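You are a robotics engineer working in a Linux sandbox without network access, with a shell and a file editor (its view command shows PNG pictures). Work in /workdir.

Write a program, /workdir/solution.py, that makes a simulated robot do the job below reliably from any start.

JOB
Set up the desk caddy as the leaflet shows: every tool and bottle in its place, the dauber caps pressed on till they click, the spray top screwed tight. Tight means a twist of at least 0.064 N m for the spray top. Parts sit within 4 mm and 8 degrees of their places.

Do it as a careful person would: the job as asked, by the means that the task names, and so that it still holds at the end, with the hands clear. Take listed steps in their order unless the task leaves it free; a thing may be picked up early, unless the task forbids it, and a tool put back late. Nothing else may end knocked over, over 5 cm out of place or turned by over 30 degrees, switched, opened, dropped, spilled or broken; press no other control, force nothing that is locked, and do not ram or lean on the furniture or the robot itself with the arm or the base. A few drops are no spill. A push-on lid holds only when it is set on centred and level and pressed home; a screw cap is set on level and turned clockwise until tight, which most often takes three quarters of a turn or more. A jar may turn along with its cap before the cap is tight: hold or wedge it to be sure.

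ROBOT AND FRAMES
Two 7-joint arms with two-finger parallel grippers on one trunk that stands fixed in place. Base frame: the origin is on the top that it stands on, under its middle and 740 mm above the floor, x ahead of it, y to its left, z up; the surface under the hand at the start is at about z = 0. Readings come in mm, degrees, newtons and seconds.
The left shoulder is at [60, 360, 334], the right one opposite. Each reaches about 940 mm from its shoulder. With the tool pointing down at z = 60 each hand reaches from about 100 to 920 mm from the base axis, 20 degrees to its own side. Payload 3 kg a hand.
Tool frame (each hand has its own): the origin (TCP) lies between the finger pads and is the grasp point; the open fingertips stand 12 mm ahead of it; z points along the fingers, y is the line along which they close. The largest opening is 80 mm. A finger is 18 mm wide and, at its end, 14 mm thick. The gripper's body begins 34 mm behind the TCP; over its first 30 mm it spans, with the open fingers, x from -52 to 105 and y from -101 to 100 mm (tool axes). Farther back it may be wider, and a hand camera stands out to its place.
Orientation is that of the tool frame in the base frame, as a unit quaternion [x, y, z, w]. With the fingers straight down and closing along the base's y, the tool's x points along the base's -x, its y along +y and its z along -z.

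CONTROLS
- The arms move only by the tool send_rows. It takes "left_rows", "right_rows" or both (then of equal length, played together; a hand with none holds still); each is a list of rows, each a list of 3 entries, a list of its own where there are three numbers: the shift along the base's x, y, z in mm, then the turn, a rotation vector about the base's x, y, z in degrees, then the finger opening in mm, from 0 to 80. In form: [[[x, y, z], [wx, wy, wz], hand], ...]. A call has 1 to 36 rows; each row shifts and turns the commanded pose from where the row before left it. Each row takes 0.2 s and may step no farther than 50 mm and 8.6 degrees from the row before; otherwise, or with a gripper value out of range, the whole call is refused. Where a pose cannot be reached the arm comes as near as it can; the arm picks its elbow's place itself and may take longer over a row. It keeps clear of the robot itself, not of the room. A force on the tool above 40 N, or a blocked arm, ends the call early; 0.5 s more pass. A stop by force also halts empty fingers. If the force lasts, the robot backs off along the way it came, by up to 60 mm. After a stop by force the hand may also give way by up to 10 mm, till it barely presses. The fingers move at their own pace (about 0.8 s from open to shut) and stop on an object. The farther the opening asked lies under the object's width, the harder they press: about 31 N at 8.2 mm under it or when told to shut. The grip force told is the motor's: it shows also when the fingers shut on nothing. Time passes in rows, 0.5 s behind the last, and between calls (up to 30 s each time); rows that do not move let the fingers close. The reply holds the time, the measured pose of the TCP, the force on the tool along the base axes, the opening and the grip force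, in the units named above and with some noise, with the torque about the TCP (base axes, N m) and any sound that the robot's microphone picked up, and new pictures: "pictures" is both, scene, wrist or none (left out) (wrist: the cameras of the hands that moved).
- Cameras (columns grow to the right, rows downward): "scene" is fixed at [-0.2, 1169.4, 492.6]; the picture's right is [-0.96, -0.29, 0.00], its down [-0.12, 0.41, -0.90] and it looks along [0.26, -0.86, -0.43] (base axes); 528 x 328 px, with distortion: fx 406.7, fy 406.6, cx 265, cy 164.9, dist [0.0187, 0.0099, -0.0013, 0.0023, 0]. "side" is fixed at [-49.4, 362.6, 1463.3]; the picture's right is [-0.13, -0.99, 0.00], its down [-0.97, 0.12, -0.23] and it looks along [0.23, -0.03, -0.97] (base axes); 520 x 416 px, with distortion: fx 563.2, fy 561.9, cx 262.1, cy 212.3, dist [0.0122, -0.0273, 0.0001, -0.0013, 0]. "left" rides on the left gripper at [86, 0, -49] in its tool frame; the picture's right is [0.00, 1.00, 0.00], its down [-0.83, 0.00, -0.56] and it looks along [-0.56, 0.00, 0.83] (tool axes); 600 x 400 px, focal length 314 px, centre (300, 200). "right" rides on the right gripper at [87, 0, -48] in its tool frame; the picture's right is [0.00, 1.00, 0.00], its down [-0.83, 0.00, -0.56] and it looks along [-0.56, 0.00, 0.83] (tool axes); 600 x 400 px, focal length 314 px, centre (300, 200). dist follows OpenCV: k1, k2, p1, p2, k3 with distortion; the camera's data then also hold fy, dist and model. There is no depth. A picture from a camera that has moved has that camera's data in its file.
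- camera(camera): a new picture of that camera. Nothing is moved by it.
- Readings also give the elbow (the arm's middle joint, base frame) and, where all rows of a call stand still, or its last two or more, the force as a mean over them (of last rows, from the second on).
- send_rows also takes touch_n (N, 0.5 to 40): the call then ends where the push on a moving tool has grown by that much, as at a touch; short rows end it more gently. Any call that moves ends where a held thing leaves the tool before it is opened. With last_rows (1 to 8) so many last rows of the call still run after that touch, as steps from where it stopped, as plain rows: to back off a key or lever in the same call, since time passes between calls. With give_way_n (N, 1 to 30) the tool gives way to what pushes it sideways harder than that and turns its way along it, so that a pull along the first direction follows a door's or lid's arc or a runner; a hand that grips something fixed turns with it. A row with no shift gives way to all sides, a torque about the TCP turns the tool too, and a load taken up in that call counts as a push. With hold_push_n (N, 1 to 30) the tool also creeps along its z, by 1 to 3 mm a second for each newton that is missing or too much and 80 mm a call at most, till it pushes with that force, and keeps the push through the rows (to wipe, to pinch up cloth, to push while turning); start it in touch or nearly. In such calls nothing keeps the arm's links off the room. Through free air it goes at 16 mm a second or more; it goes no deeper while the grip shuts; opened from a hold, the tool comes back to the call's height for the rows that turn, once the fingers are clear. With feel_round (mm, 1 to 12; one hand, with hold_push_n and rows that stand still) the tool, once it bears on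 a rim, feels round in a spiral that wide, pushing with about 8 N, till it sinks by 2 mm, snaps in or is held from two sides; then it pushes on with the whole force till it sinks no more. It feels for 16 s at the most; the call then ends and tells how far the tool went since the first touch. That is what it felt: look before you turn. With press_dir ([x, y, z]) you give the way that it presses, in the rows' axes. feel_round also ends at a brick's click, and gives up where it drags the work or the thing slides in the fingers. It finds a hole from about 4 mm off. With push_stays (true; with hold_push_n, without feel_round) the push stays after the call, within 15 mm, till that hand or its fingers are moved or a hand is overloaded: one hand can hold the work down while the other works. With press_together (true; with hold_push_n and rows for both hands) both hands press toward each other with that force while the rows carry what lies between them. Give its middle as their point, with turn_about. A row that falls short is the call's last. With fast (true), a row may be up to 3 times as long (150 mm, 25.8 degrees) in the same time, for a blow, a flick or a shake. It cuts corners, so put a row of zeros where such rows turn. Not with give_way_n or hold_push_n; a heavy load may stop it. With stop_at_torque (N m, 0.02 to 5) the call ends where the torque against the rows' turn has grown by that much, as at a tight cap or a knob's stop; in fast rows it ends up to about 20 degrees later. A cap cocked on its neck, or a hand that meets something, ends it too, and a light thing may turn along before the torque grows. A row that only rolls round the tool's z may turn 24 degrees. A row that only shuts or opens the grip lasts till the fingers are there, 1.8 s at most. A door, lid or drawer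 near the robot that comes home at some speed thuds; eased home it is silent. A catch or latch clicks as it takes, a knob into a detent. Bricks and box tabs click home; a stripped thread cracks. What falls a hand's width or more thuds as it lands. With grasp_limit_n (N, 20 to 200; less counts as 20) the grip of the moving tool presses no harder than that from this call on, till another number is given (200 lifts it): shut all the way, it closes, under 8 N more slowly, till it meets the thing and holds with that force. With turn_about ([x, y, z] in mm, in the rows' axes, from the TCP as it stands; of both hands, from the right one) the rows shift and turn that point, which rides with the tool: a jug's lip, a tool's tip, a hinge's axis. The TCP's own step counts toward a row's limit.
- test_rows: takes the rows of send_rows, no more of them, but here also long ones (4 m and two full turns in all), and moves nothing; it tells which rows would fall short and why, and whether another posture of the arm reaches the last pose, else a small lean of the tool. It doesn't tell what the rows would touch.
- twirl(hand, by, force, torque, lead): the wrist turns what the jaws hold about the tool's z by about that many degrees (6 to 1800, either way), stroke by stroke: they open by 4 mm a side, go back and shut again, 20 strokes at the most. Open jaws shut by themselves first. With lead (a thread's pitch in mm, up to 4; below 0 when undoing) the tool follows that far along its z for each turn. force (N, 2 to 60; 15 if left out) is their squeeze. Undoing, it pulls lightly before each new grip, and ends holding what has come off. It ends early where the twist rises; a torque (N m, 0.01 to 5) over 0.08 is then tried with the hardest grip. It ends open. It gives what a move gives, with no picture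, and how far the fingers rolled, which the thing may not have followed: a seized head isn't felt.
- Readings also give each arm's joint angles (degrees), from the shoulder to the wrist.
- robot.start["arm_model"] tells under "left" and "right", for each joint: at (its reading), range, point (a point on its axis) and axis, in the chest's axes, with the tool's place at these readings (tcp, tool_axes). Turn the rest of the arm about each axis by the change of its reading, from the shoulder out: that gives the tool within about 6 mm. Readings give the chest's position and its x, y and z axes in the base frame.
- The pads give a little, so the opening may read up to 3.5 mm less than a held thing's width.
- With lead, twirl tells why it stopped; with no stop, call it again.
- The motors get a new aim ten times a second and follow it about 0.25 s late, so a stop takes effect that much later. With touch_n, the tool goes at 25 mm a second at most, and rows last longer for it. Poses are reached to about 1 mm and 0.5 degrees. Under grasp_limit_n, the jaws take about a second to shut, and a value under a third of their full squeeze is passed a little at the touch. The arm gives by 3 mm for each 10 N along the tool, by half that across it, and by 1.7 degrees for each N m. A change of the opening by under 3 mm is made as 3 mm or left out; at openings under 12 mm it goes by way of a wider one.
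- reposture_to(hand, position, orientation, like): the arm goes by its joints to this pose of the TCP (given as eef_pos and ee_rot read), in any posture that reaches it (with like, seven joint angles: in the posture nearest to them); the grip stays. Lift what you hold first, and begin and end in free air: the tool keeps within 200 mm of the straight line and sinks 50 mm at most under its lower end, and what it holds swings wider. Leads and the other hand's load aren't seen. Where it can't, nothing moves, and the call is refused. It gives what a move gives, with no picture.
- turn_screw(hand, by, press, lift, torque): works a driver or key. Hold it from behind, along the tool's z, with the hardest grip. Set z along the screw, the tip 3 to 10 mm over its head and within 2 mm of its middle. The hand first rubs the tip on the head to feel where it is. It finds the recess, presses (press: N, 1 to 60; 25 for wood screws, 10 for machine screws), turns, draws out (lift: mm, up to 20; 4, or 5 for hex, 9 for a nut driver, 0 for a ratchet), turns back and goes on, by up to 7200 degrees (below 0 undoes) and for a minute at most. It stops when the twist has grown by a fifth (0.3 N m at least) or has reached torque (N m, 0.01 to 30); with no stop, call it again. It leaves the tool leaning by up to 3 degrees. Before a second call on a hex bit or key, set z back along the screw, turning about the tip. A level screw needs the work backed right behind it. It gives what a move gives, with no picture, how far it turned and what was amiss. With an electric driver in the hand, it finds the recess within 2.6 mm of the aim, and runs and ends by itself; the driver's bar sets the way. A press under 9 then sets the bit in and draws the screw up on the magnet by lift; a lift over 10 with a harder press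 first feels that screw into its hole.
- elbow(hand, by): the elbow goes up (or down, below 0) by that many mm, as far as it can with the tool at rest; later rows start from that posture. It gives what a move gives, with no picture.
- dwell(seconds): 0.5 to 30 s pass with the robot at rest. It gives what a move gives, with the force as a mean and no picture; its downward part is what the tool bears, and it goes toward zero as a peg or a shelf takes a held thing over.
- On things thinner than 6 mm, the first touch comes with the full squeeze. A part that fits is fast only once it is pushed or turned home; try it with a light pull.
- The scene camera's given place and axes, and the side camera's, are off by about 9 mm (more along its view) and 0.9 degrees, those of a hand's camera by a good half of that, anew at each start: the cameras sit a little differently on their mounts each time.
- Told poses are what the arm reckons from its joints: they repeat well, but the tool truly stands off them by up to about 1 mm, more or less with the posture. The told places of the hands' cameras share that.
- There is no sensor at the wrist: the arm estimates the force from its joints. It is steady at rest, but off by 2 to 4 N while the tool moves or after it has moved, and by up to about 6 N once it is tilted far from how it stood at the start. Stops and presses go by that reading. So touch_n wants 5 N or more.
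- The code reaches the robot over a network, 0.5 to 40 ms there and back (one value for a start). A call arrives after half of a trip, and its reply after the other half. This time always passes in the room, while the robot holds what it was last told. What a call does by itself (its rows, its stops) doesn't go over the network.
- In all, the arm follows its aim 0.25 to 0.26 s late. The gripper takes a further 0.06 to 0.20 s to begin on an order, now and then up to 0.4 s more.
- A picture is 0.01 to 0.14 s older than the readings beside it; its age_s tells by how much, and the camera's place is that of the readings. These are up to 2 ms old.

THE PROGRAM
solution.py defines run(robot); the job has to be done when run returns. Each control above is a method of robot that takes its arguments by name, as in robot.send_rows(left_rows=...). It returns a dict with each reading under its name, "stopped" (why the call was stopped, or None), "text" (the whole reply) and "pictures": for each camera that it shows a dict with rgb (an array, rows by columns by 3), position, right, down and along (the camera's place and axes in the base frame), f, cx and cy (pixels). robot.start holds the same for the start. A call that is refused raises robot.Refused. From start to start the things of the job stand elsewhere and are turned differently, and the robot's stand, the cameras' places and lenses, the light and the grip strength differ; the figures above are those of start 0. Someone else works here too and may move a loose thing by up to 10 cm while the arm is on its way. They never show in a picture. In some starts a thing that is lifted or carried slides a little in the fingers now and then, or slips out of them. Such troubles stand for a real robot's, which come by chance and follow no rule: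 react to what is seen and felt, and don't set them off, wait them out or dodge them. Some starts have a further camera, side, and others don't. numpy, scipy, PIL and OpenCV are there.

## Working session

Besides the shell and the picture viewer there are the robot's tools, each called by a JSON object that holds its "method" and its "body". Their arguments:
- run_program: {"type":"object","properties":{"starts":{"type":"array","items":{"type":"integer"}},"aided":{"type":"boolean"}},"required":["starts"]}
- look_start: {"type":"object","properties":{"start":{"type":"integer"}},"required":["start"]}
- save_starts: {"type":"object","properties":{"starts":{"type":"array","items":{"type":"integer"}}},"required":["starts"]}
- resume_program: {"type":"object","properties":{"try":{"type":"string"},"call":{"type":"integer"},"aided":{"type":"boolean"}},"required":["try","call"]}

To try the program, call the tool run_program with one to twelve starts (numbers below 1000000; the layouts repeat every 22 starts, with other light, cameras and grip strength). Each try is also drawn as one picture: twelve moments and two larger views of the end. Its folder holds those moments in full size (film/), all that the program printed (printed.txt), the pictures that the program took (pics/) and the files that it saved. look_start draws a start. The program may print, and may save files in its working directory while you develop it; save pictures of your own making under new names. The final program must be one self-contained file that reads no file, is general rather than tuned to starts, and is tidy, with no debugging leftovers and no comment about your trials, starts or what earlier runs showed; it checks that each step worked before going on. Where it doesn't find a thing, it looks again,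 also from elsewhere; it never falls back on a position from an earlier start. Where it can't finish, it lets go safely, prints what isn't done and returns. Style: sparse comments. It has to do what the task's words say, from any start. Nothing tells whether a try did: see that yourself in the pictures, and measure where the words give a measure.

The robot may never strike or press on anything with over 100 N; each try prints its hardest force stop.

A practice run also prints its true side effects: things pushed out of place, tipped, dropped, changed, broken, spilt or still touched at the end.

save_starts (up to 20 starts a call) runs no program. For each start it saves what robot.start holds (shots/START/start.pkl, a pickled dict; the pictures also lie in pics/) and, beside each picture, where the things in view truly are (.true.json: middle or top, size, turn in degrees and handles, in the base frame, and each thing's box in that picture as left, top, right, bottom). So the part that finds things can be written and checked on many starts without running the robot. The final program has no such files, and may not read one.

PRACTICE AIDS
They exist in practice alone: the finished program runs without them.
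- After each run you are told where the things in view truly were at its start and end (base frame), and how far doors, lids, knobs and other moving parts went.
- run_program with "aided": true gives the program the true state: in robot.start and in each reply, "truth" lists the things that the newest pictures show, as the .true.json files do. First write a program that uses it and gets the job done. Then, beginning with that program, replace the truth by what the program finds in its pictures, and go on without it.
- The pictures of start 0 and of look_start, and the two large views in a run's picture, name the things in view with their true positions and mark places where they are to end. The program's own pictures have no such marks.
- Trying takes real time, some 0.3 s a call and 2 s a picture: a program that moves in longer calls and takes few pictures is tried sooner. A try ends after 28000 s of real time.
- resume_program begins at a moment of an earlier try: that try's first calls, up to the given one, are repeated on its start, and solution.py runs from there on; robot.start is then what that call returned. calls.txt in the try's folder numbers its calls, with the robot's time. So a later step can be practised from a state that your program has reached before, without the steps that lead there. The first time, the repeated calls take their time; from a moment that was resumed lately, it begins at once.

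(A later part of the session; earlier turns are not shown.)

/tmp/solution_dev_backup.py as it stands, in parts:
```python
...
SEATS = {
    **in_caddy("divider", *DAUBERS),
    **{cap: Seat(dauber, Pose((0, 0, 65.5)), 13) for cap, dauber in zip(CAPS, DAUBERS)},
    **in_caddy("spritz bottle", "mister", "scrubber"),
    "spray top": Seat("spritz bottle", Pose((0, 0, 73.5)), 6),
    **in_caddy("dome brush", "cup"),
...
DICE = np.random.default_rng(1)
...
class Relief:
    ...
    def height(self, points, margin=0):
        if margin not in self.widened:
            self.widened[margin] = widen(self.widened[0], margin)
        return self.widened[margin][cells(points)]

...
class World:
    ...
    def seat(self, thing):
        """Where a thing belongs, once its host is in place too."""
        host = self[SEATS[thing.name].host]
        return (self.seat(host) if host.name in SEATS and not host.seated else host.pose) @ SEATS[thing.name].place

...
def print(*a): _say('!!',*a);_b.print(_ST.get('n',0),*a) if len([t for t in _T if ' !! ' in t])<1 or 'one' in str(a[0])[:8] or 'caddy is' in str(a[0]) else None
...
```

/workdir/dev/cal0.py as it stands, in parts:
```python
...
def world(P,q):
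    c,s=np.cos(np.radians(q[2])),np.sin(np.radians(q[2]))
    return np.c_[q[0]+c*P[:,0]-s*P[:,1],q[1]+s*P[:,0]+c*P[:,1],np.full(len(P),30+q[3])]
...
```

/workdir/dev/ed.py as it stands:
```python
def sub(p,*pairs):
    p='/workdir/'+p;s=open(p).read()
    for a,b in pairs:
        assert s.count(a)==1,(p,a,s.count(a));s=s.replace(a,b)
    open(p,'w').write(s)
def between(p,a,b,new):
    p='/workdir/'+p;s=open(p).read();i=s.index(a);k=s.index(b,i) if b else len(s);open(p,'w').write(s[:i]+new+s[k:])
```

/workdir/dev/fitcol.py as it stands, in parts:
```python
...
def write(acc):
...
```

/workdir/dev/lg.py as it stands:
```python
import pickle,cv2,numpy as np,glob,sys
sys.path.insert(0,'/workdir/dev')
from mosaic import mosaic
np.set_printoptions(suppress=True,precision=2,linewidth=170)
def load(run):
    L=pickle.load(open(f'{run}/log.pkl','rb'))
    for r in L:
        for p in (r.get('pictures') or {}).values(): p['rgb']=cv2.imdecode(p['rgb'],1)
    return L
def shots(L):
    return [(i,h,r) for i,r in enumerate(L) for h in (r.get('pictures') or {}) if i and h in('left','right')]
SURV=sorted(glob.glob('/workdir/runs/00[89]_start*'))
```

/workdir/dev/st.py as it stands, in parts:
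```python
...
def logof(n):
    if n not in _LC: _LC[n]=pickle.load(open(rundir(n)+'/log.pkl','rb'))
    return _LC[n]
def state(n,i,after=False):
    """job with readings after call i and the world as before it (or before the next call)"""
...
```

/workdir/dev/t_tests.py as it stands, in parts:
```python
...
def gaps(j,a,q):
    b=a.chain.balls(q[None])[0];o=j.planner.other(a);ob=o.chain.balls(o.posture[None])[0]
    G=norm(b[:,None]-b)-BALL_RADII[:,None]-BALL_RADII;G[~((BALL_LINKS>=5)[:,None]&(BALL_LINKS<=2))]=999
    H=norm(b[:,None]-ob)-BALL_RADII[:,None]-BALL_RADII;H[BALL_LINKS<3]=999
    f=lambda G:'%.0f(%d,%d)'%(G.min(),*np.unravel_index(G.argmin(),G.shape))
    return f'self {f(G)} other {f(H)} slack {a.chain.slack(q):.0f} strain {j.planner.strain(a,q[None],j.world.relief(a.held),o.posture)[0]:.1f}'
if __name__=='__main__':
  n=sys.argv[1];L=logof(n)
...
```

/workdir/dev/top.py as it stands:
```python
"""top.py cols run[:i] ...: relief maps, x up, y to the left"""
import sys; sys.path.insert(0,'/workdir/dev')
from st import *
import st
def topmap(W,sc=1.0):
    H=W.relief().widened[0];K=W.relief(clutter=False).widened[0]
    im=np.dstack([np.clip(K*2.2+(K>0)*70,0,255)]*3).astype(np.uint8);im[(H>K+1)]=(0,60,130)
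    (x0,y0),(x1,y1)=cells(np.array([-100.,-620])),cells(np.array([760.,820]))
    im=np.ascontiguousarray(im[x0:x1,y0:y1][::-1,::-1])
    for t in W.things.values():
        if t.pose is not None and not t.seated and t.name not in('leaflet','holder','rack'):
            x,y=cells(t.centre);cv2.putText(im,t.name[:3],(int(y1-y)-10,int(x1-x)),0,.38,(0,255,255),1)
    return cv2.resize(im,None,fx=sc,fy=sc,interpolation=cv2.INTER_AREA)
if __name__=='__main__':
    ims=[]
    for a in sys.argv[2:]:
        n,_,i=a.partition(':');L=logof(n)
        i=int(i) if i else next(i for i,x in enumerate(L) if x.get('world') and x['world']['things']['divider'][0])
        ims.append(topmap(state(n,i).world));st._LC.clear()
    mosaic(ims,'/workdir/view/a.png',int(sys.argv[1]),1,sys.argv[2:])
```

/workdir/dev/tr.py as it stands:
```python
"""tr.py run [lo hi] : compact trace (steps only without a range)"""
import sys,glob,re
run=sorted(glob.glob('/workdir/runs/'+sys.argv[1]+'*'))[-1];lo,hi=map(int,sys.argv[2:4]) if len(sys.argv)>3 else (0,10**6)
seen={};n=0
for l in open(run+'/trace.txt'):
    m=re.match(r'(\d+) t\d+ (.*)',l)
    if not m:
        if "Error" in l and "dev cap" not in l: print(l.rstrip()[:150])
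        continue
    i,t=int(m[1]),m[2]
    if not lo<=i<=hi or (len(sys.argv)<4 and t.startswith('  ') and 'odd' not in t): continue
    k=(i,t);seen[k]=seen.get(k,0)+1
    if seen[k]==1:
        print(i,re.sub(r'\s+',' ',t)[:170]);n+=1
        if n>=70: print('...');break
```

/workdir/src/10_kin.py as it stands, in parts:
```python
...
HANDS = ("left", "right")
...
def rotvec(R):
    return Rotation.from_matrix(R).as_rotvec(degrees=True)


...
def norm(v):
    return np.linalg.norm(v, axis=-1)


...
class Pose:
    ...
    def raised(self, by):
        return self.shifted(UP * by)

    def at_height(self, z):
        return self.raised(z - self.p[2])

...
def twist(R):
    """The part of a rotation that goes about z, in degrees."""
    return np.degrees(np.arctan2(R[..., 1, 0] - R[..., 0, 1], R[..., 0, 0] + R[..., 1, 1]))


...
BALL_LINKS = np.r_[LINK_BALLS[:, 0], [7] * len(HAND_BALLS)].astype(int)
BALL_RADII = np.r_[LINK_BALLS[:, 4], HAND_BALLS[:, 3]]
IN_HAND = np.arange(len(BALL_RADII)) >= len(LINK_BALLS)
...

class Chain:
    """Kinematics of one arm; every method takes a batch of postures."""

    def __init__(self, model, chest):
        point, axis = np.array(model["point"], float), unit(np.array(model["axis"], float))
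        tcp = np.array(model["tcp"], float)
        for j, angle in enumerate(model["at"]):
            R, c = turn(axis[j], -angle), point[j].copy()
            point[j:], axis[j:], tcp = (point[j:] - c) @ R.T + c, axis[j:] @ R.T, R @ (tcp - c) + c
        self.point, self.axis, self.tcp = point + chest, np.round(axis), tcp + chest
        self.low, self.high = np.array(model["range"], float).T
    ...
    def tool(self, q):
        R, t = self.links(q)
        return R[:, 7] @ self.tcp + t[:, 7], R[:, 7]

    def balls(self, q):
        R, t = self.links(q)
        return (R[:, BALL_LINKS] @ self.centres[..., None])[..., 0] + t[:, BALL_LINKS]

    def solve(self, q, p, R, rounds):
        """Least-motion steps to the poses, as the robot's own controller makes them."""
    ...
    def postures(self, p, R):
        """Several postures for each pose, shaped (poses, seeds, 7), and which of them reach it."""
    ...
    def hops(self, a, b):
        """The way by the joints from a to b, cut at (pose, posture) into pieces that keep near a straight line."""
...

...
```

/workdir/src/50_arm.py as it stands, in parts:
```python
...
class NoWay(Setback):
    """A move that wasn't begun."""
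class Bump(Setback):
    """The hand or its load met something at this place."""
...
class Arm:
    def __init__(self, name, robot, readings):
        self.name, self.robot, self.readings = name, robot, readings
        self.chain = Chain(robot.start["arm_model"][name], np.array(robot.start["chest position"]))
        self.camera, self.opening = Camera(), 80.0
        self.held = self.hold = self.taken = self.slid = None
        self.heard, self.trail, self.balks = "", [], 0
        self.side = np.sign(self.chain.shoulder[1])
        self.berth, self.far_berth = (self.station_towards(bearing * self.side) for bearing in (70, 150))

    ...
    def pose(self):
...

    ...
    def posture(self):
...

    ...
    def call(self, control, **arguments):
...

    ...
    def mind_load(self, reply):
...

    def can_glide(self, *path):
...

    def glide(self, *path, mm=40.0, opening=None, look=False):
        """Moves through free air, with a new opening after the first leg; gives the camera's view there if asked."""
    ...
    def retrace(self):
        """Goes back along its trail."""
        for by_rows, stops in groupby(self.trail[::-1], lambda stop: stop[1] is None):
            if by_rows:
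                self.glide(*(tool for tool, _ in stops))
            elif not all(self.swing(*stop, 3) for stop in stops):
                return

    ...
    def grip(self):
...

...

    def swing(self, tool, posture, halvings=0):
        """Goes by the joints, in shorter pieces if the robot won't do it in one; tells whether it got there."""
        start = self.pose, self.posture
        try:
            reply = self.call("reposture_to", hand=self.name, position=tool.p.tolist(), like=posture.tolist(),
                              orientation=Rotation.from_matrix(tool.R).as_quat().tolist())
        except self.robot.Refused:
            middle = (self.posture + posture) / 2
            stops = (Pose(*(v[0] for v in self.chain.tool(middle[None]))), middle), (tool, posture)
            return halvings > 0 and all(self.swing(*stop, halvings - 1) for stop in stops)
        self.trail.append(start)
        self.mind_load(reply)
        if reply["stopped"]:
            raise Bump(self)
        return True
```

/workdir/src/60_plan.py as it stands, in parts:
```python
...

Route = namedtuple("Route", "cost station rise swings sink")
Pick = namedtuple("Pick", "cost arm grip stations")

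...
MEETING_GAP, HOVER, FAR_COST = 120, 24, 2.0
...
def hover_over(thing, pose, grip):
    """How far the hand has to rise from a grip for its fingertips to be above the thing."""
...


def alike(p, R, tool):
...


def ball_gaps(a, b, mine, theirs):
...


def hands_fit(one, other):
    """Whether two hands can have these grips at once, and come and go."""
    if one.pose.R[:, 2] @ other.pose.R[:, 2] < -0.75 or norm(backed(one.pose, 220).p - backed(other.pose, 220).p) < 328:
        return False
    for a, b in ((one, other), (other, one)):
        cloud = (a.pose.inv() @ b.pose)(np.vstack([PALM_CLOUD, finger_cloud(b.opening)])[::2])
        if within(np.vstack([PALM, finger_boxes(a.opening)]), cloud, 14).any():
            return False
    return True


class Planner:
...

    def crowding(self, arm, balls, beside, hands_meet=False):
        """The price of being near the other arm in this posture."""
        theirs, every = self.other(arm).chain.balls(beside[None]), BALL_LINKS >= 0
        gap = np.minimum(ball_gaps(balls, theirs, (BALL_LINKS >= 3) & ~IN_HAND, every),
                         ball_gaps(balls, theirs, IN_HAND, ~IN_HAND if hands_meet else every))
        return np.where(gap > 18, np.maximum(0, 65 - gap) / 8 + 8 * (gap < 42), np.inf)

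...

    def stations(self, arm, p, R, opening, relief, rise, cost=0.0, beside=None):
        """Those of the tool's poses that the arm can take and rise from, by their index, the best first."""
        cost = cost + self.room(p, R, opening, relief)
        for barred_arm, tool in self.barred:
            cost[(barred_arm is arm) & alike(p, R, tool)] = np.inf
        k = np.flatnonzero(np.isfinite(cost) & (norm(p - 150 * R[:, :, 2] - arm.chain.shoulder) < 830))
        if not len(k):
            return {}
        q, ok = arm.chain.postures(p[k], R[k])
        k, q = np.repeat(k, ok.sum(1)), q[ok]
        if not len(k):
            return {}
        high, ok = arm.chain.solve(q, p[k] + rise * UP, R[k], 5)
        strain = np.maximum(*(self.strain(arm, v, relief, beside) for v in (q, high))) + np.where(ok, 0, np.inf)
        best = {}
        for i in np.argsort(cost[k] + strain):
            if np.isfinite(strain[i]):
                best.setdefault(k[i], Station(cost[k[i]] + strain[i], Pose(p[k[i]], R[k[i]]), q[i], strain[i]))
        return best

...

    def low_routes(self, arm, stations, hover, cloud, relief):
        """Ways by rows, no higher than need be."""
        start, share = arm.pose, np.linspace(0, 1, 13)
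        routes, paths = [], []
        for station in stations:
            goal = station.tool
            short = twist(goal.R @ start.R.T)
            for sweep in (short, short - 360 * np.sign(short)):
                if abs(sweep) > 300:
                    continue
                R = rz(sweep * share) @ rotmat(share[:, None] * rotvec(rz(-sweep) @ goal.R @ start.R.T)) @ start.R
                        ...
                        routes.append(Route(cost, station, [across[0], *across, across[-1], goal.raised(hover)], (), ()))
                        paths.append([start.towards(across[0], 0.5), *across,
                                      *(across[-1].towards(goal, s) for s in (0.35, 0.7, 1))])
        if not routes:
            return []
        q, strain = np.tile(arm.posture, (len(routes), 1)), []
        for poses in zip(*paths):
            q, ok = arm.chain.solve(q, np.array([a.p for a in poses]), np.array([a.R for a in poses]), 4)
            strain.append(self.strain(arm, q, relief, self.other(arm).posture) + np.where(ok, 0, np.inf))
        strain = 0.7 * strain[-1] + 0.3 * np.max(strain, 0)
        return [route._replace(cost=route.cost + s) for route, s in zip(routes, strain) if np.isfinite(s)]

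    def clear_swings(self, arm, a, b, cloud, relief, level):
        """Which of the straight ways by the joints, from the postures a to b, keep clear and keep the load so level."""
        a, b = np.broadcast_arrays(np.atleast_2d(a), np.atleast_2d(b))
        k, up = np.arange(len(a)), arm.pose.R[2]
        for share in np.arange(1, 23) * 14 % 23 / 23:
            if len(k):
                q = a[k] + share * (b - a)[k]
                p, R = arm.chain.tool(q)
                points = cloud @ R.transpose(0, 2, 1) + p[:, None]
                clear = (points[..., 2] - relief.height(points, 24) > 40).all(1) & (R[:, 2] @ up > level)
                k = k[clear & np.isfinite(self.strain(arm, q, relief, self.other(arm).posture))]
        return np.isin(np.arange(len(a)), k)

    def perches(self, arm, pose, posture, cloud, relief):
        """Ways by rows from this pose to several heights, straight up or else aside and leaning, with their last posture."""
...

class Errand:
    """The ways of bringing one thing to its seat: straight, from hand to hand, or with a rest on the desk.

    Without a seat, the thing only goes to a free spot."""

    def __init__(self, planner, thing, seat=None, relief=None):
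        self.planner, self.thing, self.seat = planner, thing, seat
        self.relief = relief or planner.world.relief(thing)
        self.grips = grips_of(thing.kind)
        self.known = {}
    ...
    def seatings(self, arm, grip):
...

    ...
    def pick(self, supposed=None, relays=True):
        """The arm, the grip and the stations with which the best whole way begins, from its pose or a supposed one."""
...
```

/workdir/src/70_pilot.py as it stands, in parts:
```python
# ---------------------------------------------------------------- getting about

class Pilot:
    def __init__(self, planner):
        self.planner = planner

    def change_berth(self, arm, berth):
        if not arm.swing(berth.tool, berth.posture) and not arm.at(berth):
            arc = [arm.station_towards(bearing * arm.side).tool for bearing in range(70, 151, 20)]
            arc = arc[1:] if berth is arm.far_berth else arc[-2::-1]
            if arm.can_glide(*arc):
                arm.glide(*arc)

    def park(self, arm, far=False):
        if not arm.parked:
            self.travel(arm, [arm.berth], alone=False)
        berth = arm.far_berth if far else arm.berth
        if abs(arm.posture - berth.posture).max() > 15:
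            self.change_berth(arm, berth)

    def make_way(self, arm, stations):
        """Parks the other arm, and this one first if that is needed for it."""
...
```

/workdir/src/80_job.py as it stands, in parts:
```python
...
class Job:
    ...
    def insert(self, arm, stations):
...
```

```bash
cd /workdir && python dev/tr.py 036_start308 655 856 | grep -v "^[0-9]*  \(sight\|hold\|feel\|find\|test\|refused\)" | cut -c1-130 | awk '!s[$2$3$4$5$6]++' | head -40; echo; python dev/tr.py 036_start296 825 906 | grep -v "^[0-9]*  \(sight\|find\|test\|refused\)" | cut -c1-150 | head -36
```

```text
658  travel left [539. 44. 283.] c0.0 q[10, 8, 14, 119, 42, 60, -103]
663  travel right [ 486. -150. 301.] c0.0 q[14, -15, 1, 148, 76, 48, 67]
674 insert ruler right s134 b15 y90 c15.9
676  travel left [202. 756. 379.] c0.0 q[-73, -24, 2, 137, 1, 68, -1]
677 !! ruler: the right hand finds no way there
677 hand_over ruler right s134 b15 y90 -> s60 b-90 y90
680  travel right [ 456. -107. 279.] c0.0 q[13, -2, -3, 146, 86, 76, 22]
685  travel left [410. 129. 320.] c0.0 q[37, -33, -5, 163, 25, 23, -73]
696 hand_over ruler left s61 b-90 y90 -> s134 b-45 y-180
701  travel right [ 203. -754. 380.] c0.0 q[-69, -24, -1, 136, 0, 68, 0]
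703  travel left [461. 129. 311.] c0.0 q[44, -4, -31, 131, 46, 77, -70]
705  travel right [441. -83. 349.] c0.0 q[-22, -34, 45, 146, 76, 60, 6]
716 insert ruler right s134 b-45 y-180 c15.8
718  travel left [203. 756. 380.] c0.0 q[-38, -28, -28, 136, -13, 69, 11]
719 hand_over ruler right s134 b-45 y-180 -> s80 b-90 y0
721  travel right [523. -52. 295.] c0.0 q[-28, 6, 47, 131, 78, 62, -120]
726  travel left [504. 189. 242.] c0.0 q[-13, 3, 14, 141, 77, 72, -133]
737 hand_over ruler left s81 b-90 y0 -> s134 b45 y0
742  travel right [ 204. -755. 379.] c0.0 q[-70, -24, 0, 136, 0, 68, 0]
744  travel left [473. 186. 202.] c0.0 q[-15, 24, 12, 126, 59, 96, -129]
746  travel right [430. -32. 312.] c0.0 q[-41, -44, 65, 148, 101, 77, 96]
757 insert ruler right s134 b45 y0 c15.9
762  travel left [204. 754. 380.] c0.0 q[-69, -24, -1, 137, 0, 68, 0]
762 hand_over ruler right s134 b45 y0 -> s80 b-90 y0
764  travel right [522. 2. 300.] c0.0 q[-88, -35, 101, 119, 92, 95, 72]
769  travel left [466. 229. 215.] c0.0 q[-3, 5, -5, 148, 80, 81, -134]
785  travel left [503. 208. 216.] c0.0 q[2, 19, -5, 124, 58, 93, -173]
791  travel right [354. 63. 320.] c0.0 q[69, -14, -14, 145, -64, 24, -135]
802 insert ruler right s139 b15 y0 c17.1
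807  travel left [204. 755. 380.] c0.0 q[-70, -24, 0, 136, 0, 68, 1]
808 hand_over ruler right s139 b15 y0 -> s80 b-90 y-90
812  travel right [542. 15. 330.] c0.0 q[57, 20, -32, 96, 38, 84, 10]
817  travel left [486. 188. 216.] c0.0 q[-12, 4, 13, 144, 79, 71, -139]
828 hand_over ruler left s79 b-90 y-90 -> s138 b-15 y-180
830  travel right [ 204. -754. 381.] c0.0 q[-2, -48, -54, 134, -38, 81, 32]
833  travel left [476. 236. 260.] c0.0 q[-13, 1, 9, 137, 55, 81, -167]
839  travel right [375. 70. 349.] c0.0 q[54, -14, -1, 144, -5, 19, -102]
850 insert ruler right s138 b-15 y-180 c17.0
855  travel left [204. 756. 380.] c0.0 q[-70, -24, 0, 136, 0, 68, 0]
856 !! ruler: there is nowhere to put it

827  travel right [ 203. -755. 380.] c0.0 q[-68, -24, -2, 137, -1, 68, 1]
835  travel left [216. 553. 37.] c3.0 q[-27, 19, -40, 161, -110, -13, -19]
837  feel False left [-0.1 0.6 -0.2] F[-1. 2. 2.]
839  hold [0. 0. 0.] [0. 0. 0.] like 0.73 own w 21.1 
839 hand_over ruler left s79 b-90 y90 -> s134 b38 y90
839 !! ruler: the left hand finds no way there
842 refused reposture_to it found no way there; nothing moved
847  travel left [432. 151. 263.] c0.0 q[17, -6, -10, 147, 67, 74, -108]
849  travel right [450. -92. 299.] c0.0 q[-39, -9, 51, 142, 81, 80, 74]
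852  hold [-0.1 -0.6 -1.1] [ 0. -0.3 0.1] like 0.68 wit2 w 21.1 
856  feel False left [ 0.7 -0.1 -0.8] F[-0. -2. -1.]
860 insert ruler right s134 b38 y90 c19.7
865  travel left [205. 754. 380.] c0.0 q[-69, -24, 0, 136, 0, 68, 0]
871  travel right [199. 337. 188.] c19.7 q[58, 46, 18, 76, 25, 72, 64]
872 refused reposture_to it found no way there; nothing moved
875 !! ruler: the left hand met something
875 insert ruler right s134 b38 y90 c19.7
906 !! ruler: the right hand finds no way there
906 !! ruler: there is nowhere to put it
906 abandon ruler
```

```bash
cd /workdir && export OMP_NUM_THREADS=1; python - <<'E'
import sys; sys.path.insert(0,'dev')
from t_tests import *
L=logof('036_start296')
for i in range(871,876):
    r=L[i];k=r['call'][1];print(i,r['call'][0],{a:(np.round(b,0) if a in('position','like') else '') for a,b in k.items() if a in('position','like','hand')},r.get('left_eef_pos'),r.get('left_joint angles'),r.get('stopped'),r.get('refused'),(r.get('text') or '')[:0])
j=state('036_start308',676,True);a=j.arms[1];P=j.planner;t=a.held;E=Errand(P,t,j.world.seat(t));S=E.seatings(a,a.grip())
print(j.world.seat(t).p,j.world['caddy'].pose.p,twist(j.world['caddy'].pose.R))
for s in S:
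    print(s.cost,s.tool.p,s.posture)
    b=a.chain.balls(s.posture[None]);print([P.crowding(a,b,x.posture) for x in (j.arms[0].berth,j.arms[0].far_berth)],P.crowding(a,b,j.arms[0].posture))
    relief,cloud=j.world.relief(a.held),a.cloud()[::2];hover=SEATS['ruler'].depth+HOVER
    print([p[-1].p for p,_ in P.perches(a,s.tool.raised(hover),s.posture,cloud,relief)],gaps(j,a,s.posture))
E
python dev/top.py 2 036_start308:676 036_start296:871
```

```text
871 send_rows {} [-303.7, 569.8, 380.1] [-145.4, -24.3, -4.2, 136.4, -1.7, 67.9, 1.2] None None 
872 reposture_to {'hand': '', 'position': array([204., 755., 380.]), 'like': array([-70., -24.,   0., 137.,   0.,  68.,   0.])} None None None it found no way there; nothing moved 
873 test_rows {} None None None None 
874 test_rows {} None None None None 
875 send_rows {} [76.2, 499.0, 187.3] [-123.5, -6.4, 27.0, 159.9, 10.7, 93.8, 2.6] stopped in row 20 (left hand): the arm was blocked (arm near the other arm); the commanded pose is now the measured one None 
[261. 399.   6.] [320. 346.  -0.] -91.21247986244303
15.929267206772813 [262. 399. 140.] [ 49.  80.  67.  41. -51.  84.  86.]
[array([inf]), array([11.])] [inf]
[array([262., 399., 188.])] self 255(16,9) other -4(20,6) slack 19 strain inf
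```

View /workdir/view/a.png

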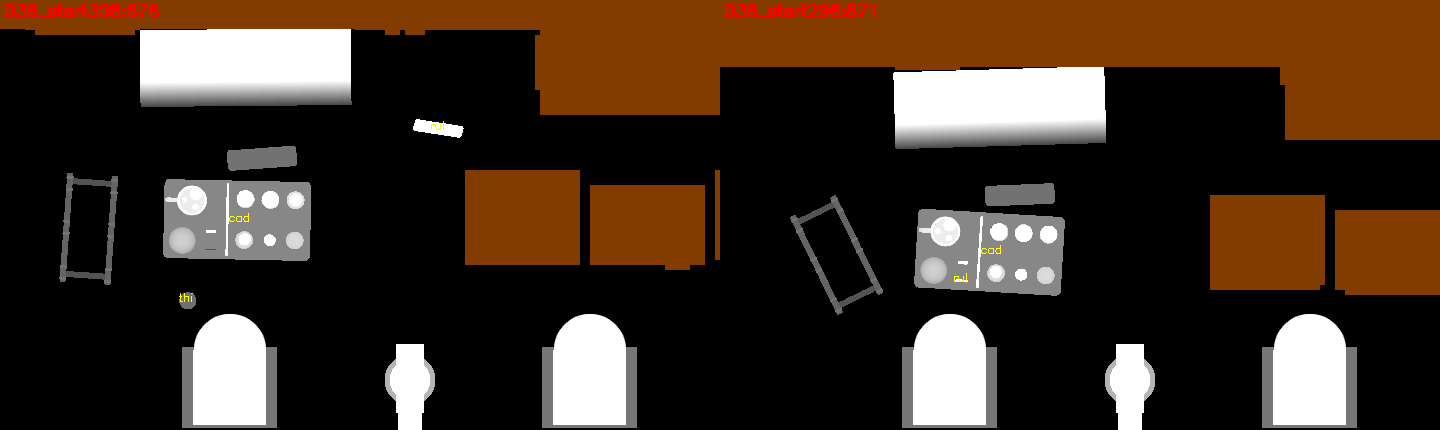

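```bash
cd /workdir && cp -r src /tmp/src_036 && cat dev/ed.py dev/t_plan2.py && cat dev/v.py | head -12
```

```text
def sub(p,*pairs):
    p='/workdir/'+p;s=open(p).read()
    for a,b in pairs:
        assert s.count(a)==1,(p,a,s.count(a));s=s.replace(a,b)
    open(p,'w').write(s)
def between(p,a,b,new):
    p='/workdir/'+p;s=open(p).read();i=s.index(a);k=s.index(b,i) if b else len(s);open(p,'w').write(s[:i]+new+s[k:])
"""decision logic only: teleports things; t_plan2.py run,run"""
import sys; sys.path.insert(0,'/workdir/dev')
from t_pinch import *
for n in sys.argv[1:]:
    j=first(n);W=j.world;P=j.planner;out=[];t0=time.time()
    from fake import setq
    for a in j.arms: a.held=None;setq(a,a.berth.posture)
    W.explain_clutter(W['leaflet'])
    def away(t):
        E=Errand(P,t);t.pose=t.shape.resting(t.shape.rests[0]).shifted(next(E.free_spots()));t.host=None
    seat=[False]
    def take(t,pk):
        out.append((f'{t.name[:5]}:{pk.arm.name[0]}{pk.cost:.0f}/{pk.stations[0].cost:.0f}'+'P'*(pk.grip.play>5)+'A'*(not seat[-1])) if pk.cost>15 or not seat[-1] else '')
        if seat[-1] and pk.grip.play<5: t.pose,t.host,t.fast=W.seat(t),W[SEATS[t.name].host],True
        else: away(t)
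    def shove(t,a,s,sh): out.append(f'shove {t.name}');t.pose=t.pose.shifted(sh)
    step=j.step
    def step2(t,to):
        seat.append(to)
        try: return step(t,to)
        except Setback as e: out.append(f'!!{t.name}');raise
        finally: seat.pop()
    def seek(t): raise Impasse('unseen')
    j.take,j.shove,j.step,j.abandon=take,shove,step2,lambda a:0;j.lookout.take_stock=j.lookout.inspect=lambda:0;j.lookout.seek=seek
    import io,contextlib
    with contextlib.redirect_stdout(io.StringIO()): j.work()
    print(n[-3:],'L%d'%(int(n.split('start')[1])%22),'%.0fs'%(time.time()-t0),*filter(None,out),flush=True)
import sys,glob,time; sys.path.insert(0,'/workdir/dev')
from lg import *
np.set_printoptions(suppress=True,precision=1,linewidth=200)
for _f in sorted(glob.glob('/workdir/src/[1-9]*.py')): exec(compile(open(_f).read(),_f,'exec'))
def tpose(r,h): return Pose(r[h+'_eef_pos'],Rotation.from_quat(r[h+'_ee_rot']).as_matrix())
def fing(r,h):
    T=tpose(r,h);w=r[h+'_width']/2
    return [T([(x*a,s*(w+y),z) for x in(-1,1) for a,y,z in((9,0,12),(9,14,12),(9,0,-6),(11,20,-6),(12,4,-30),(15,60,-34))]) for s in(-1,1)]
def views_of(L,cams=None):
    cams=cams or {h:Camera() for h in HANDS}
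    V=[]
    for i,h,r in shots(L):
```

```bash
cd /workdir && python - <<'E'
import sys; sys.path.insert(0,'dev')
from ed import *
s=open('src/60_plan.py').read()
low=s[s.index('    def low_routes('):s.index('    def clear_swings(')]
between('src/60_plan.py','    def low_routes(','\nclass Errand:','')
between('src/60_plan.py','    def crowding(','    def stations(self','''    def gap_between(self, arm, balls, beside, hands_meet=False):
        """The gap to the other arm in this posture."""
        theirs, every = self.other(arm).chain.balls(beside[None]), BALL_LINKS >= 0
        return np.minimum(ball_gaps(balls, theirs, (BALL_LINKS >= 3) & ~IN_HAND, every),
                          ball_gaps(balls, theirs, IN_HAND, ~IN_HAND if hands_meet else every))

    def crowding(self, arm, balls, beside, hands_meet=False):
        gap = self.gap_between(arm, balls, beside, hands_meet)
        return np.where(gap > 18, np.maximum(0, 65 - gap) / 8 + 8 * (gap < 42), np.inf)

    def strain(self, arm, q, relief, beside=None, hands_meet=False):
        """The price of each posture for being near a joint's end, the room or the other arm, parked if not beside it."""
        other, balls = self.other(arm), arm.chain.balls(q)
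        slack, gap = arm.chain.slack(q), own_gap(balls, relief)
        cost = self.crowding(arm, balls, other.berth.posture if beside is None else beside, hands_meet)
        k = np.flatnonzero((cost > FAR_COST) & (beside is None))
        cost[k] = np.minimum(cost[k], FAR_COST + self.crowding(arm, balls[k], other.far_berth.posture))
        cost += np.maximum(0, 20 - slack) / 6 + np.maximum(0, 40 - gap) / 12 + np.maximum(0, 15 - gap) / 2
        cost += abs(q[:, 2]) / 150 + np.maximum(0, abs(q[:, 4]) - 100) / 20
        return np.where((slack > 2) & (gap > 5), cost, np.inf)

''')
sub('src/60_plan.py',('def hands_fit(','''def own_gap(balls, relief):
    """The gap between an arm's links and its own base or what stands on the desk."""
    gap = ball_gaps(balls, balls, BALL_LINKS >= 5, BALL_LINKS <= 2) - 12
    for size, margin in ((BALL_RADII < 50, 54), (BALL_RADII >= 50, 66)):
        k = size & (BALL_LINKS >= 4) & ~IN_HAND
        gap = np.minimum(gap, (balls[:, k, 2] - 0.9 * BALL_RADII[k] - relief.height(balls[:, k], margin)).min(1))
    return gap


def hands_fit('''),('Route = namedtuple("Route", "cost station rise swings sink")\n',''))
low=low.replace('def low_routes(self, arm, stations, hover, cloud, relief):','def low_routes(self, stations, hover):').replace('start, share = arm.pose,','arm, cloud, relief = self.arm, self.cloud, self.relief\n        start, share = arm.pose,').replace('self.strain(arm, q, relief, self.other(arm).posture)','self.planner.strain(arm, q, relief, self.beside)')
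open('src/70_pilot.py','w').write('''# ---------------------------------------------------------------- getting about

Route = namedtuple("Route", "cost station rise swings sink")
# the room that a way by the joints keeps: to a joint's end, the arm's base, the other arm and the things
AMPLE = np.array([6.0, 20, 50, 24])


def apart(a, b):
    """About how far the hand goes between postures."""
    return norm((a - b) * LEVERS)


class Router:
    """Finds ways for one arm from where it is."""

    def __init__(self, planner, arm, opening):
        self.planner, self.arm, self.beside = planner, arm, planner.other(arm).posture
        self.relief, self.cloud = planner.world.relief(arm.held), arm.cloud(opening)[::2]
        self.rises = self.perches(arm.pose, arm.posture)

'''+low+'''    def leeway(self, q):
        """The room that each posture leaves, as in AMPLE."""
        chain, hand, k = self.arm.chain, np.full(len(q), -np.inf), np.arange(len(q))
        (p, R), balls = chain.tool(q), chain.balls(q)
        points = self.cloud @ R.transpose(0, 2, 1).astype(np.float32) + p[:, None].astype(np.float32)
        for margin in (24, 14, 8, 4, 0):
            k = k[hand[k] < margin]
            above = (points[k, :, 2] - self.relief.height(points[k], margin)).min(1)
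            hand[k] = np.maximum(hand[k], np.minimum(margin, 0.6 * above))
        gaps = own_gap(balls, self.relief), self.planner.gap_between(self.arm, balls, self.beside)
        return np.minimum(AMPLE, np.c_[(chain.slack(q), *gaps, hand)])

    def perches(self, pose, posture):
        """The poses and postures straight above this one that leave the hand most room."""
        tools, q = [pose], posture[None]
        for z in np.arange(pose.p[2] + 25, 430, 25):
            higher, ok = self.arm.chain.solve(q[-1:], pose.at_height(z).p[None], pose.R[None], 4)
            if not ok[0]:
                break
            tools, q = [*tools, pose.at_height(z)], np.vstack([q, higher])
        room = self.leeway(q)
        reached = np.logical_and.accumulate((room > np.minimum(room[0], AMPLE * 0.6) - 1)[:, :3].all(1))
        best = np.flatnonzero(reached & (room[:, 3] >= room[reached, 3].max()))
        return [(tools[k], q[k]) for k in best[::-2] if all(apart(q[k], bad) > 60 for bad in self.arm.refused) or k == 0]

    def passage(self, ends):
        """A test of straight ways by the joints. Near the ends it puts up with as little room as these have."""
        least, up = self.leeway(ends) - AMPLE / 20, self.arm.pose.R[2]
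        level = min(0.6, (self.arm.chain.tool(ends)[1][:, 2] @ up).min() - 0.3) if self.arm.held else -2
        refused = np.reshape(self.arm.refused, (-1, 7))

        def free(q):
            far = apart(q[:, None], ends)
            need = np.minimum(AMPLE, (least + AMPLE * np.maximum(0, far - 40)[..., None] / 400).min(1))
            shunned = (apart(q[:, None], refused) < np.minimum(far.min(1, keepdims=True), 250)).any(1)
            return (self.leeway(q) >= need).all(1) & (self.arm.chain.tool(q)[1][:, 2] @ up > level) & ~shunned

        def clear(a, b):
            a, b = np.broadcast_arrays(a, b)
            ok, pieces = free(b), 2
            while (k := np.flatnonzero(ok & (apart(a, b) > 10 * pieces))).size:
                shares = np.arange(1, pieces, 2)[:, None, None] / pieces
                ok[k] = free((a[k] + shares * (b - a)[k]).reshape(-1, 7)).reshape(-1, len(k)).all(0)
                pieces *= 2
            return ok

        return clear

    def search(self, starts, goals, clear):
        """Grows ways at random from both ends till two of them meet; gives the postures on it, or None."""
        chain, trees = self.arm.chain, [[[q] for q in ends] for ends in (starts, goals)]
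        for side in (0, 1) * 25:
            tips, others = (np.array([way[-1] for way in trees[k]]) for k in (side, 1 - side))
            u = DICE.random((3, 90, 1))
            aims = starts[0] + (1.4 * u[0] - 0.2) * (goals[0] - starts[0])
            raised = aims * (1, 0, 0, 0, 0, 0, 1) + (0, -20, 0, 135, 0, 65, 0) + np.outer(aims[:, 2], (0.7, 0, 0, 0, 0, 0, 0))
            aims += np.sqrt(u[1]) * (raised - aims) + DICE.normal(0, 25, aims.shape)
            k = apart(aims[:, None], tips).argmin(1)
            k[::2] = DICE.integers(len(tips), size=45)
            aims[::2] = tips[k[::2]] + DICE.normal(0, 40, (45, 7))
            aims = np.clip(aims, chain.low + (8, 8, 8, 30, 8, 8, 8), chain.high - 8) - tips[k]
            new = tips[k] + aims * np.minimum(1, 30 * 40 ** u[2] / apart(aims, 0)[:, None])
            ways = [[*trees[side][i], q] for i, q, ok in zip(k, new, clear(tips[k], new)) if ok]
            if ways:
                new = np.array([way[-1] for way in ways])
                k = (apart(new[:, None], others) * DICE.uniform(1, 1.5, (len(new), len(others)))).argmin(1)
                whole = [way + trees[1 - side][i][::-1] for way, i, ok in zip(ways, k, clear(new, others[k])) if ok]
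                if whole:
                    return np.array(min(whole, key=lambda way: apart(np.diff(way, axis=0), 0).sum()))[::1 - 2 * side]
                trees[side] += ways
        return None

    def high_route(self, station, hover, searching):
        """A way by the joints, above everything, which ends in the station's own posture."""
        above = station.tool.raised(hover)
        q = self.arm.chain.solve(station.posture[None], above.p[None], above.R[None], 5)[0][0]
        sinks = self.perches(above, q)
        if not self.rises or not sinks:
            return None
        starts, goals = (np.array([q for _, q in perches]) for perches in (self.rises, sinks))
        clear = self.passage(np.vstack([starts, goals]))
        pairs = sorted(product(self.rises, sinks), key=lambda pair: sum(abs(tool.p[2] - 250) for tool, _ in pair))
        pairs = np.array([(a, b) for (_, a), (_, b) in pairs])
        way = next(iter(pairs[clear(pairs[:, 0], pairs[:, 1])]), None)
        way = self.search(starts, goals, clear) if way is None and searching else way
        if way is None:
            return None
        rise, stops = self.rises[apart(starts, way[0]).argmin()][0], []
        while len(way) > 1:
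            skip = 1 + np.flatnonzero(clear(way[:1], way[1:])).max(initial=0)
            stops, way = stops + self.arm.chain.hops(way[0], way[skip]), way[skip:]
        return Route(station.cost + (10 if self.arm.held else 4) + len(stops), station, [rise], stops, [above])

    def routes(self, stations, hover, by_rows, by_joints):
        now = self.arm.pose.R
        near = sorted(stations, key=lambda s: s.cost + norm(rotvec(s.tool.R @ now.T)) / 120)
        routes = self.low_routes(near[:by_rows * (5 if by_joints else 30)], hover)
        for station in stations[:3 * by_joints]:
            if station.cost + 5 < min((route.cost for route in routes), default=np.inf):
                routes += filter(None, [self.high_route(station, hover, not routes)])
        return sorted(routes, key=lambda route: route.cost)


class Pilot:
    def __init__(self, planner):
        self.planner = planner

    def park(self, arm, far=False):
        berth = arm.far_berth if far else arm.berth
        if abs(arm.posture - berth.posture).max() > 15:
            self.travel(arm, [berth], alone=False, by_rows=False)

    def make_way(self, arm, stations):
        """Parks the other arm, and this one first if that is needed for it."""
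        other = self.planner.other(arm)
        balls = arm.chain.balls(np.array([arm.posture, *(station.posture for station in stations[:2])]))
        near, far = (self.planner.crowding(arm, balls, berth.posture) for berth in (other.berth, other.far_berth))
        for order in ([], [arm]):
            with suppress(NoWay):
                for first in order:
                    self.park(first)
                return self.park(other, far=(near > far + FAR_COST).any())

    def travel(self, arm, stations, hover=0.0, opening=None, alone=True, by_rows=True):
        """Takes the hand to hover over the best of these stations that it finds a way to, and gives that station."""
        if alone and stations:
            self.make_way(arm, stations)
        arm.refused.clear()
        for ways in ((by_rows, True), (True, False), (False, True), (True, False), (False, True), (True, True)):
            routes = Router(self.planner, arm, opening).routes(stations, hover, *ways)[:6]
            route = next((route for route in routes
                          if arm.can_glide(*route.rise, *([] if route.swings else [route.station.tool]))), None)
            failed = [route.station] if route else stations[:3 * ways[1]]
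            if route:
                arm.glide(*route.rise, opening=opening)
                if not route.swings:
                    return route.station
                if not all(arm.swing(*stop, piecemeal=True) for stop in route.swings):
                    continue
                if arm.can_glide(*route.sink, route.station.tool):
                    arm.glide(*route.sink, opening=opening)
                    return route.station
            self.planner.barred += [(arm, station.tool) for station in failed]
            stations = [s for s in stations if not any(alike(s.tool.p, s.tool.R, bad.tool) for bad in failed)] or stations
        self.planner.barred.append((arm, stations[0].tool))
        raise NoWay(f"the {arm.name} hand finds no way there")
''')
between('src/50_arm.py','    def swing(self',None,'''    def swing(self, tool, posture, piecemeal=False):
        """Goes by the joints, or in pieces if the robot won't do it in one; tells whether it got there."""
        start = self.pose, self.posture
        try:
            reply = self.call("reposture_to", hand=self.name, position=tool.p.tolist(), like=posture.tolist(),
                              orientation=Rotation.from_matrix(tool.R).as_quat().tolist())
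        except self.robot.Refused:
            return piecemeal and self.swing_in_pieces(tool, posture)
        self.trail.append(start)
        self.mind_load(reply)
        if reply["stopped"]:
            raise Bump(self)
        return True

    def swing_in_pieces(self, tool, posture):
        if apart(self.posture, posture) > 150:
            middle = (self.posture + posture) / 2
            stops = (Pose(*(v[0] for v in self.chain.tool(middle[None]))), middle), (tool, posture)
            return all(self.swing(*stop, piecemeal=True) for stop in stops)
        if self.can_glide(tool):
            self.glide(tool)
            return True
        self.refused.append(posture)
        return False
''')
sub('src/50_arm.py',('self.swing(*stop, 3) for stop in stops','self.swing(*stop, piecemeal=True) for stop in stops'),('self.heard, self.trail, self.balks = "", [], 0','self.heard, self.trail, self.refused, self.balks = "", [], [], 0'))
sub('src/70_pilot.py',('''def apart(a, b):
    """About how far the hand goes between postures."""
    return norm((a - b) * LEVERS)


''',''))
sub('src/10_kin.py',('\n\nclass Chain:','''

def apart(a, b):
    """About how many mm the hand goes between two postures."""
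    return norm((a - b) * (10, 10, 7, 7, 4, 4, 2))


class Chain:'''))
E
cat > dev/t_route.py <<'E'
import sys,time; sys.path.insert(0,'/workdir/dev')
from st import *
np.set_printoptions(suppress=True,precision=0,linewidth=200)
def case(n,i,name,hand):
    j=state(n,i,True);P=j.planner;W=j.world;a=j.arms[HANDS.index(hand)]
    if name=='park': return j,a,[a.berth],0,None
    t=W[name];E=Errand(P,t,W.seat(t))
    if a.held: S=E.seatings(a,a.grip());hover=SEATS[name].depth+HOVER;op=None
    else:
        P.free_arms=lambda:[a];k=E.pick();S=k.stations;hover=hover_over(t,t.pose,k.grip);op=k.grip.opening
    return j,a,S,hover,op
if __name__=='__main__':
  for c in sys.argv[1:]:
    n,i,name,hand=c.split(':');j,a,S,hover,op=case(n,int(i),name,hand);R=Router(j.planner,a,op)
    print(c,a.pose.p,a.posture,len(S),'rises',[int(t.p[2]) for t,_ in R.rises],R.leeway(R.rises[0][1][None]))
    for s in S[:2]:
        out=[]
        for k in range(4):
            t0=time.time();r=R.high_route(s,hover,True);out.append('%s/%.1fs'%(r and '%d:%.0f'%(len(r.swings),apart(np.diff([a.posture]+[q for _,q in r.swings],axis=0),0).sum()),time.time()-t0))
        print('  %.1f'%s.cost,s.posture,'direct %.0f'%apart(s.posture,a.posture),*out)
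E
OMP_NUM_THREADS=1 python dev/t_route.py 036_start305:483:park:left 036_start290:790:park:left 036_start290:794:park:left 036_start309:159:park:left 036_start308:677:ruler:right 036_start296:906:park:right 036_start296:906:park:left 036_start296:839:park:left "036_start305:483:dome brush:left"
```

```text
036_start305:483:park:left [277. 425. 128.] [  77.    7.  -98.  157. -165.  -25.  -31.] 1 rises [153] [[ 3. 20. 50. 20.]]
  0.0 [-70. -24.  -0. 137.  -0.  68.  -0.] direct 1821 3:2275/0.2s 3:2072/0.2s 3:2160/0.2s 3:2190/0.2s
036_start290:790:park:left [304. 493.  53.] [-154.   -8.  142.  171.   56.    5. -190.] 1 rises [53] [[ 3. -9. 50. 13.]]
  0.0 [-70. -24.  -0. 136.  -0.  68.  -0.] direct 1430 2:1492/0.2s 2:1448/0.2s 2:1470/0.2s 2:1529/0.2s
036_start290:794:park:left [303. 493. 133.] [ -74.  -36.   64.  174.   56.   39. -188.] 1 rises [408, 358, 308, 258, 208, 158] [[ 6. 20. 50. 24.]]
  0.0 [-70. -24.  -0. 136.  -0.  68.  -0.] direct 700 1:710/0.1s 1:710/0.1s 1:710/0.1s 1:710/0.1s
036_start309:159:park:left [136. 229.  78.] [ 106.   22.  -62.  163. -138.  -28.  -43.] 1 rises [77] [[ 4. 20. 50. 19.]]
  0.0 [-70. -24.  -0. 136.  -0.  68.  -0.] direct 2001 4:2123/1.6s 4:2611/2.4s 4:2606/2.5s 5:2462/2.3s
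036_start308:677:ruler:right [497. -94. 258.] [ 18.  -5.   5. 144.  86.  42.  61.] 1 rises [408, 358, 308, 258] [[ 6. 20. 50. 24.]]
  15.9 [ 49.  80.  67.  41. -51.  84.  86.] direct 1365 None/2.4s 4:1642/1.2s 4:2076/1.6s 4:1610/0.9s
036_start296:906:park:right [199. 336. 188.] [58. 46. 18. 76. 25. 72. 64.] 1 rises [188] [[ 6. 20. -5. 14.]]
  0.0 [-70. -24.  -0. 137.  -0.  68.  -0.] direct 1531 6:2153/0.5s 5:2091/0.4s 4:1848/0.4s 5:2592/0.7s
036_start296:906:park:left [ 76. 499. 187.] [-124.   -6.   27.  160.   11.   94.    3.] 1 rises [362, 312, 262, 212] [[ 6. 20. 32. 24.]]
  0.0 [-70. -24.   0. 137.   0.  68.   0.] direct 627 1:633/0.0s 1:633/0.0s 1:633/0.0s 1:633/0.0s
036_start296:839:park:left [216. 555.  37.] [ -23.   20.  -44.  162. -104.  -14.  -26.] 1 rises [111] [[ 4. 20. 50. 24.]]
  0.0 [-70. -24.   0. 137.   0.  68.   0.] direct 906 2:1026/0.2s 2:1110/0.2s 2:1177/0.2s 2:1037/0.2s
036_start305:483:dome brush:left [277. 425. 128.] [  77.    7.  -98.  157. -165.  -25.  -31.] 20 rises [153] [[ 3. 20. 50. 20.]]
  0.0 [  17.   30.    0.  123.    1.   57. -178.] direct 1257 3:1623/0.3s 4:1818/0.3s 4:2138/0.3s 3:1723/0.3s
  0.0 [  21.   30.   -2.  123.   -5.   57. -186.] direct 1218 3:1451/0.3s 4:1649/0.3s 3:1384/0.3s 3:1560/0.3s
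```

```bash
cd /workdir && export OMP_NUM_THREADS=1; python dev/t_keep.py > /tmp/keep.txt; grep -c False /tmp/keep.txt; grep False /tmp/keep.txt | head -14; grep True /tmp/keep.txt | tail -24; grep -n "pedestal\|mast" src/20_shapes.py
```

```text
82
294 162 l False 0 90 32 198 [ -32. -102.  -75.] [  4. -25.   0.]
294 162 l False 0 91 17 198 [ -32. -102.  -75.] [ 10. -25.   0.]
284 528 l False 0 93 23 133 [  32.  102. -105.] [-138.  -58. -182.]
284 528 l False 0 93 23 102 [  32.  102. -105.] [  0.   0. -32.]
308 891 l False 0 93 44 134 [-52. -18. -42.] [ -12. -200.  -90.]
296 396 r False 0 96 -60 161 [-32. 102. -75.] [ 0.  0. -7.]
296 586 r False 0 96 -59 227 [ -32.  102. -105.] [0. 0. 0.]
282 289 l False 0 97 12 189 [ -32. -102. -105.] [0. 0. 0.]
290 198 l False 0 97 -27 152 [-52.  18. -42.] [-193.  -53.  -72.]
297 601 l False 0 97 -59 98 [  21. -102.  -34.] [-141.   52. -181.]
297 606 l False 0 97 -59 67 [  21. -102.  -34.] [  0.   0. -32.]
286 220 l False 0 98 31 110 [-52. -18. -42.] [0. 0. 0.]
286 399 l False 0 98 29 110 [-52. -18. -42.] [0. 0. 0.]
301 195 r False 0 98 -45 181 [-52.  18. -42.] [-22.   7.   0.]
285 163 r True 7.0 97 80 144 [-52. -18. -42.] [ -2. -12.   0.]
285 169 r True 10.0 97 80 93 [-52. -18. -42.] [-163. -115. -131.]
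290 193 l True 62.0 97 -32 152 [-52. -18. -42.] [-193.  -53.  -72.]
290 198 l True 42.0 97 -27 109 [-52.  18. -42.] [  0.   0. -43.]
297 160 r True 12.0 97 73 136 [-52. -18. -42.] [-181.  -86.  -88.]
297 601 l True 12.0 97 -59 67 [  21. -102.  -34.] [  0.   0. -32.]
285 162 r True 7.0 98 84 93 [-52.  18. -42.] [ -27. -148. -131.]
297 165 r True 12.0 98 64 96 [-52.  18. -42.] [-181.  -84. -128.]
297 166 r True 9.0 98 64 125 [-52.  18. -42.] [-15.  -7.   0.]
301 193 r True 23.0 98 -45 98 [-52.  18. -42.] [  14.   89. -261.]
301 194 r True 7.0 98 -45 138 [-52.  18. -42.] [1. 7. 0.]
300 65 l True 27.0 99 -1 74 [-52. -18. -42.] [  0.   0. -26.]
300 70 l True 6.0 99 -1 100 [-52. -18. -42.] [-120.  160. -124.]
300 71 l True 4.0 99 -1 124 [-52. -18. -42.] [-10.  13.   0.]
309 67 l True 7.0 99 -13 126 [-52. -18. -42.] [-15.  -7.   0.]
309 132 r True 5.0 99 -13 137 [-52. -18. -42.] [-23.   7.   0.]
285 156 r True 7.0 100 72 93 [-52.  18. -42.] [-164. -115. -131.]
301 833 r True 21.0 100 -43 94 [-52.   6. -42.] [  15.   89. -260.]
309 131 r True 7.0 100 -18 139 [-52. -18. -42.] [0. 7. 0.]
300 73 l True 9.0 102 -17 101 [-52.  18. -42.] [  0.   0. -23.]
301 205 r True 3.0 103 -48 138 [-52.  18. -42.] [  1.   7. -24.]
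193:    "pedestal": Shape(Part([(72, 0, "white"), (70, 100, "white"), (60, 145, "white"), (62, 400, "white")]),
195:    "mast": Shape(Part([(50, 0, "black"), (50, 50, "black"), (40, 50, "black"), (40, 90, "black")]),
```

```bash
cd /workdir && export OMP_NUM_THREADS=1; python - <<'E'
import sys,re; sys.path.insert(0,'dev')
from st import *
from collections import Counter
C=Counter();ex={}
for n in ('036_start309','036_start301','036_start297','036_start290','036_start308','036_start294'):
    for i,r in enumerate(logof(n)):
        if i and r['call'][0]=='test_rows':
            t=r['text'];k=re.sub(r'\(row.*?degrees\)','(..)',t);k=re.sub(r'[-\d.]+(, [-\d.]+)*','N',k)[:400];C[k]+=1;ex[k]=(n,i,t)
for k,c in C.most_common(8): print(c,ex[k][0],ex[k][1],ex[k][2][:600],'\n')
E
```

```text
737 036_start294 701 every row is in reach 

57 036_start297 191 right hand would fall short: row 2, 3, 4 (row 2: the arm would meet the robot's body; short by 10.0 mm and 2.0 degrees; no clear posture reaches the last pose from here; it does with the tool turned by [-14.0, -4.0, 3.0] degrees about the base axes) 

25 036_start308 896 left hand would fall short: row 2, 3, 4 (row 2: the arm would meet the robot's body; short by 10.0 mm and 2.0 degrees; no clear posture reaches the last pose from here; it does with the tool turned by [7.0, 13.0, -4.0] degrees about the base axes) 

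12 036_start294 325 left hand would fall short: row 14, 15 (row 14: the arm would meet the other arm; short by 8.0 mm and 1.0 degrees; another posture of the arm reaches the last pose) 

1 036_start297 601 left hand would fall short: row 4 (row 4: the arm would meet the robot's body; short by 12.0 mm and 0.0 degrees; another posture of the arm reaches the last pose) 

1 036_start308 325 right hand would fall short: row 1 (row 1: joint 7 at its end (1 is at the shoulder); short by 3.0 mm and 17.0 degrees; another posture of the arm reaches the last pose) 
```

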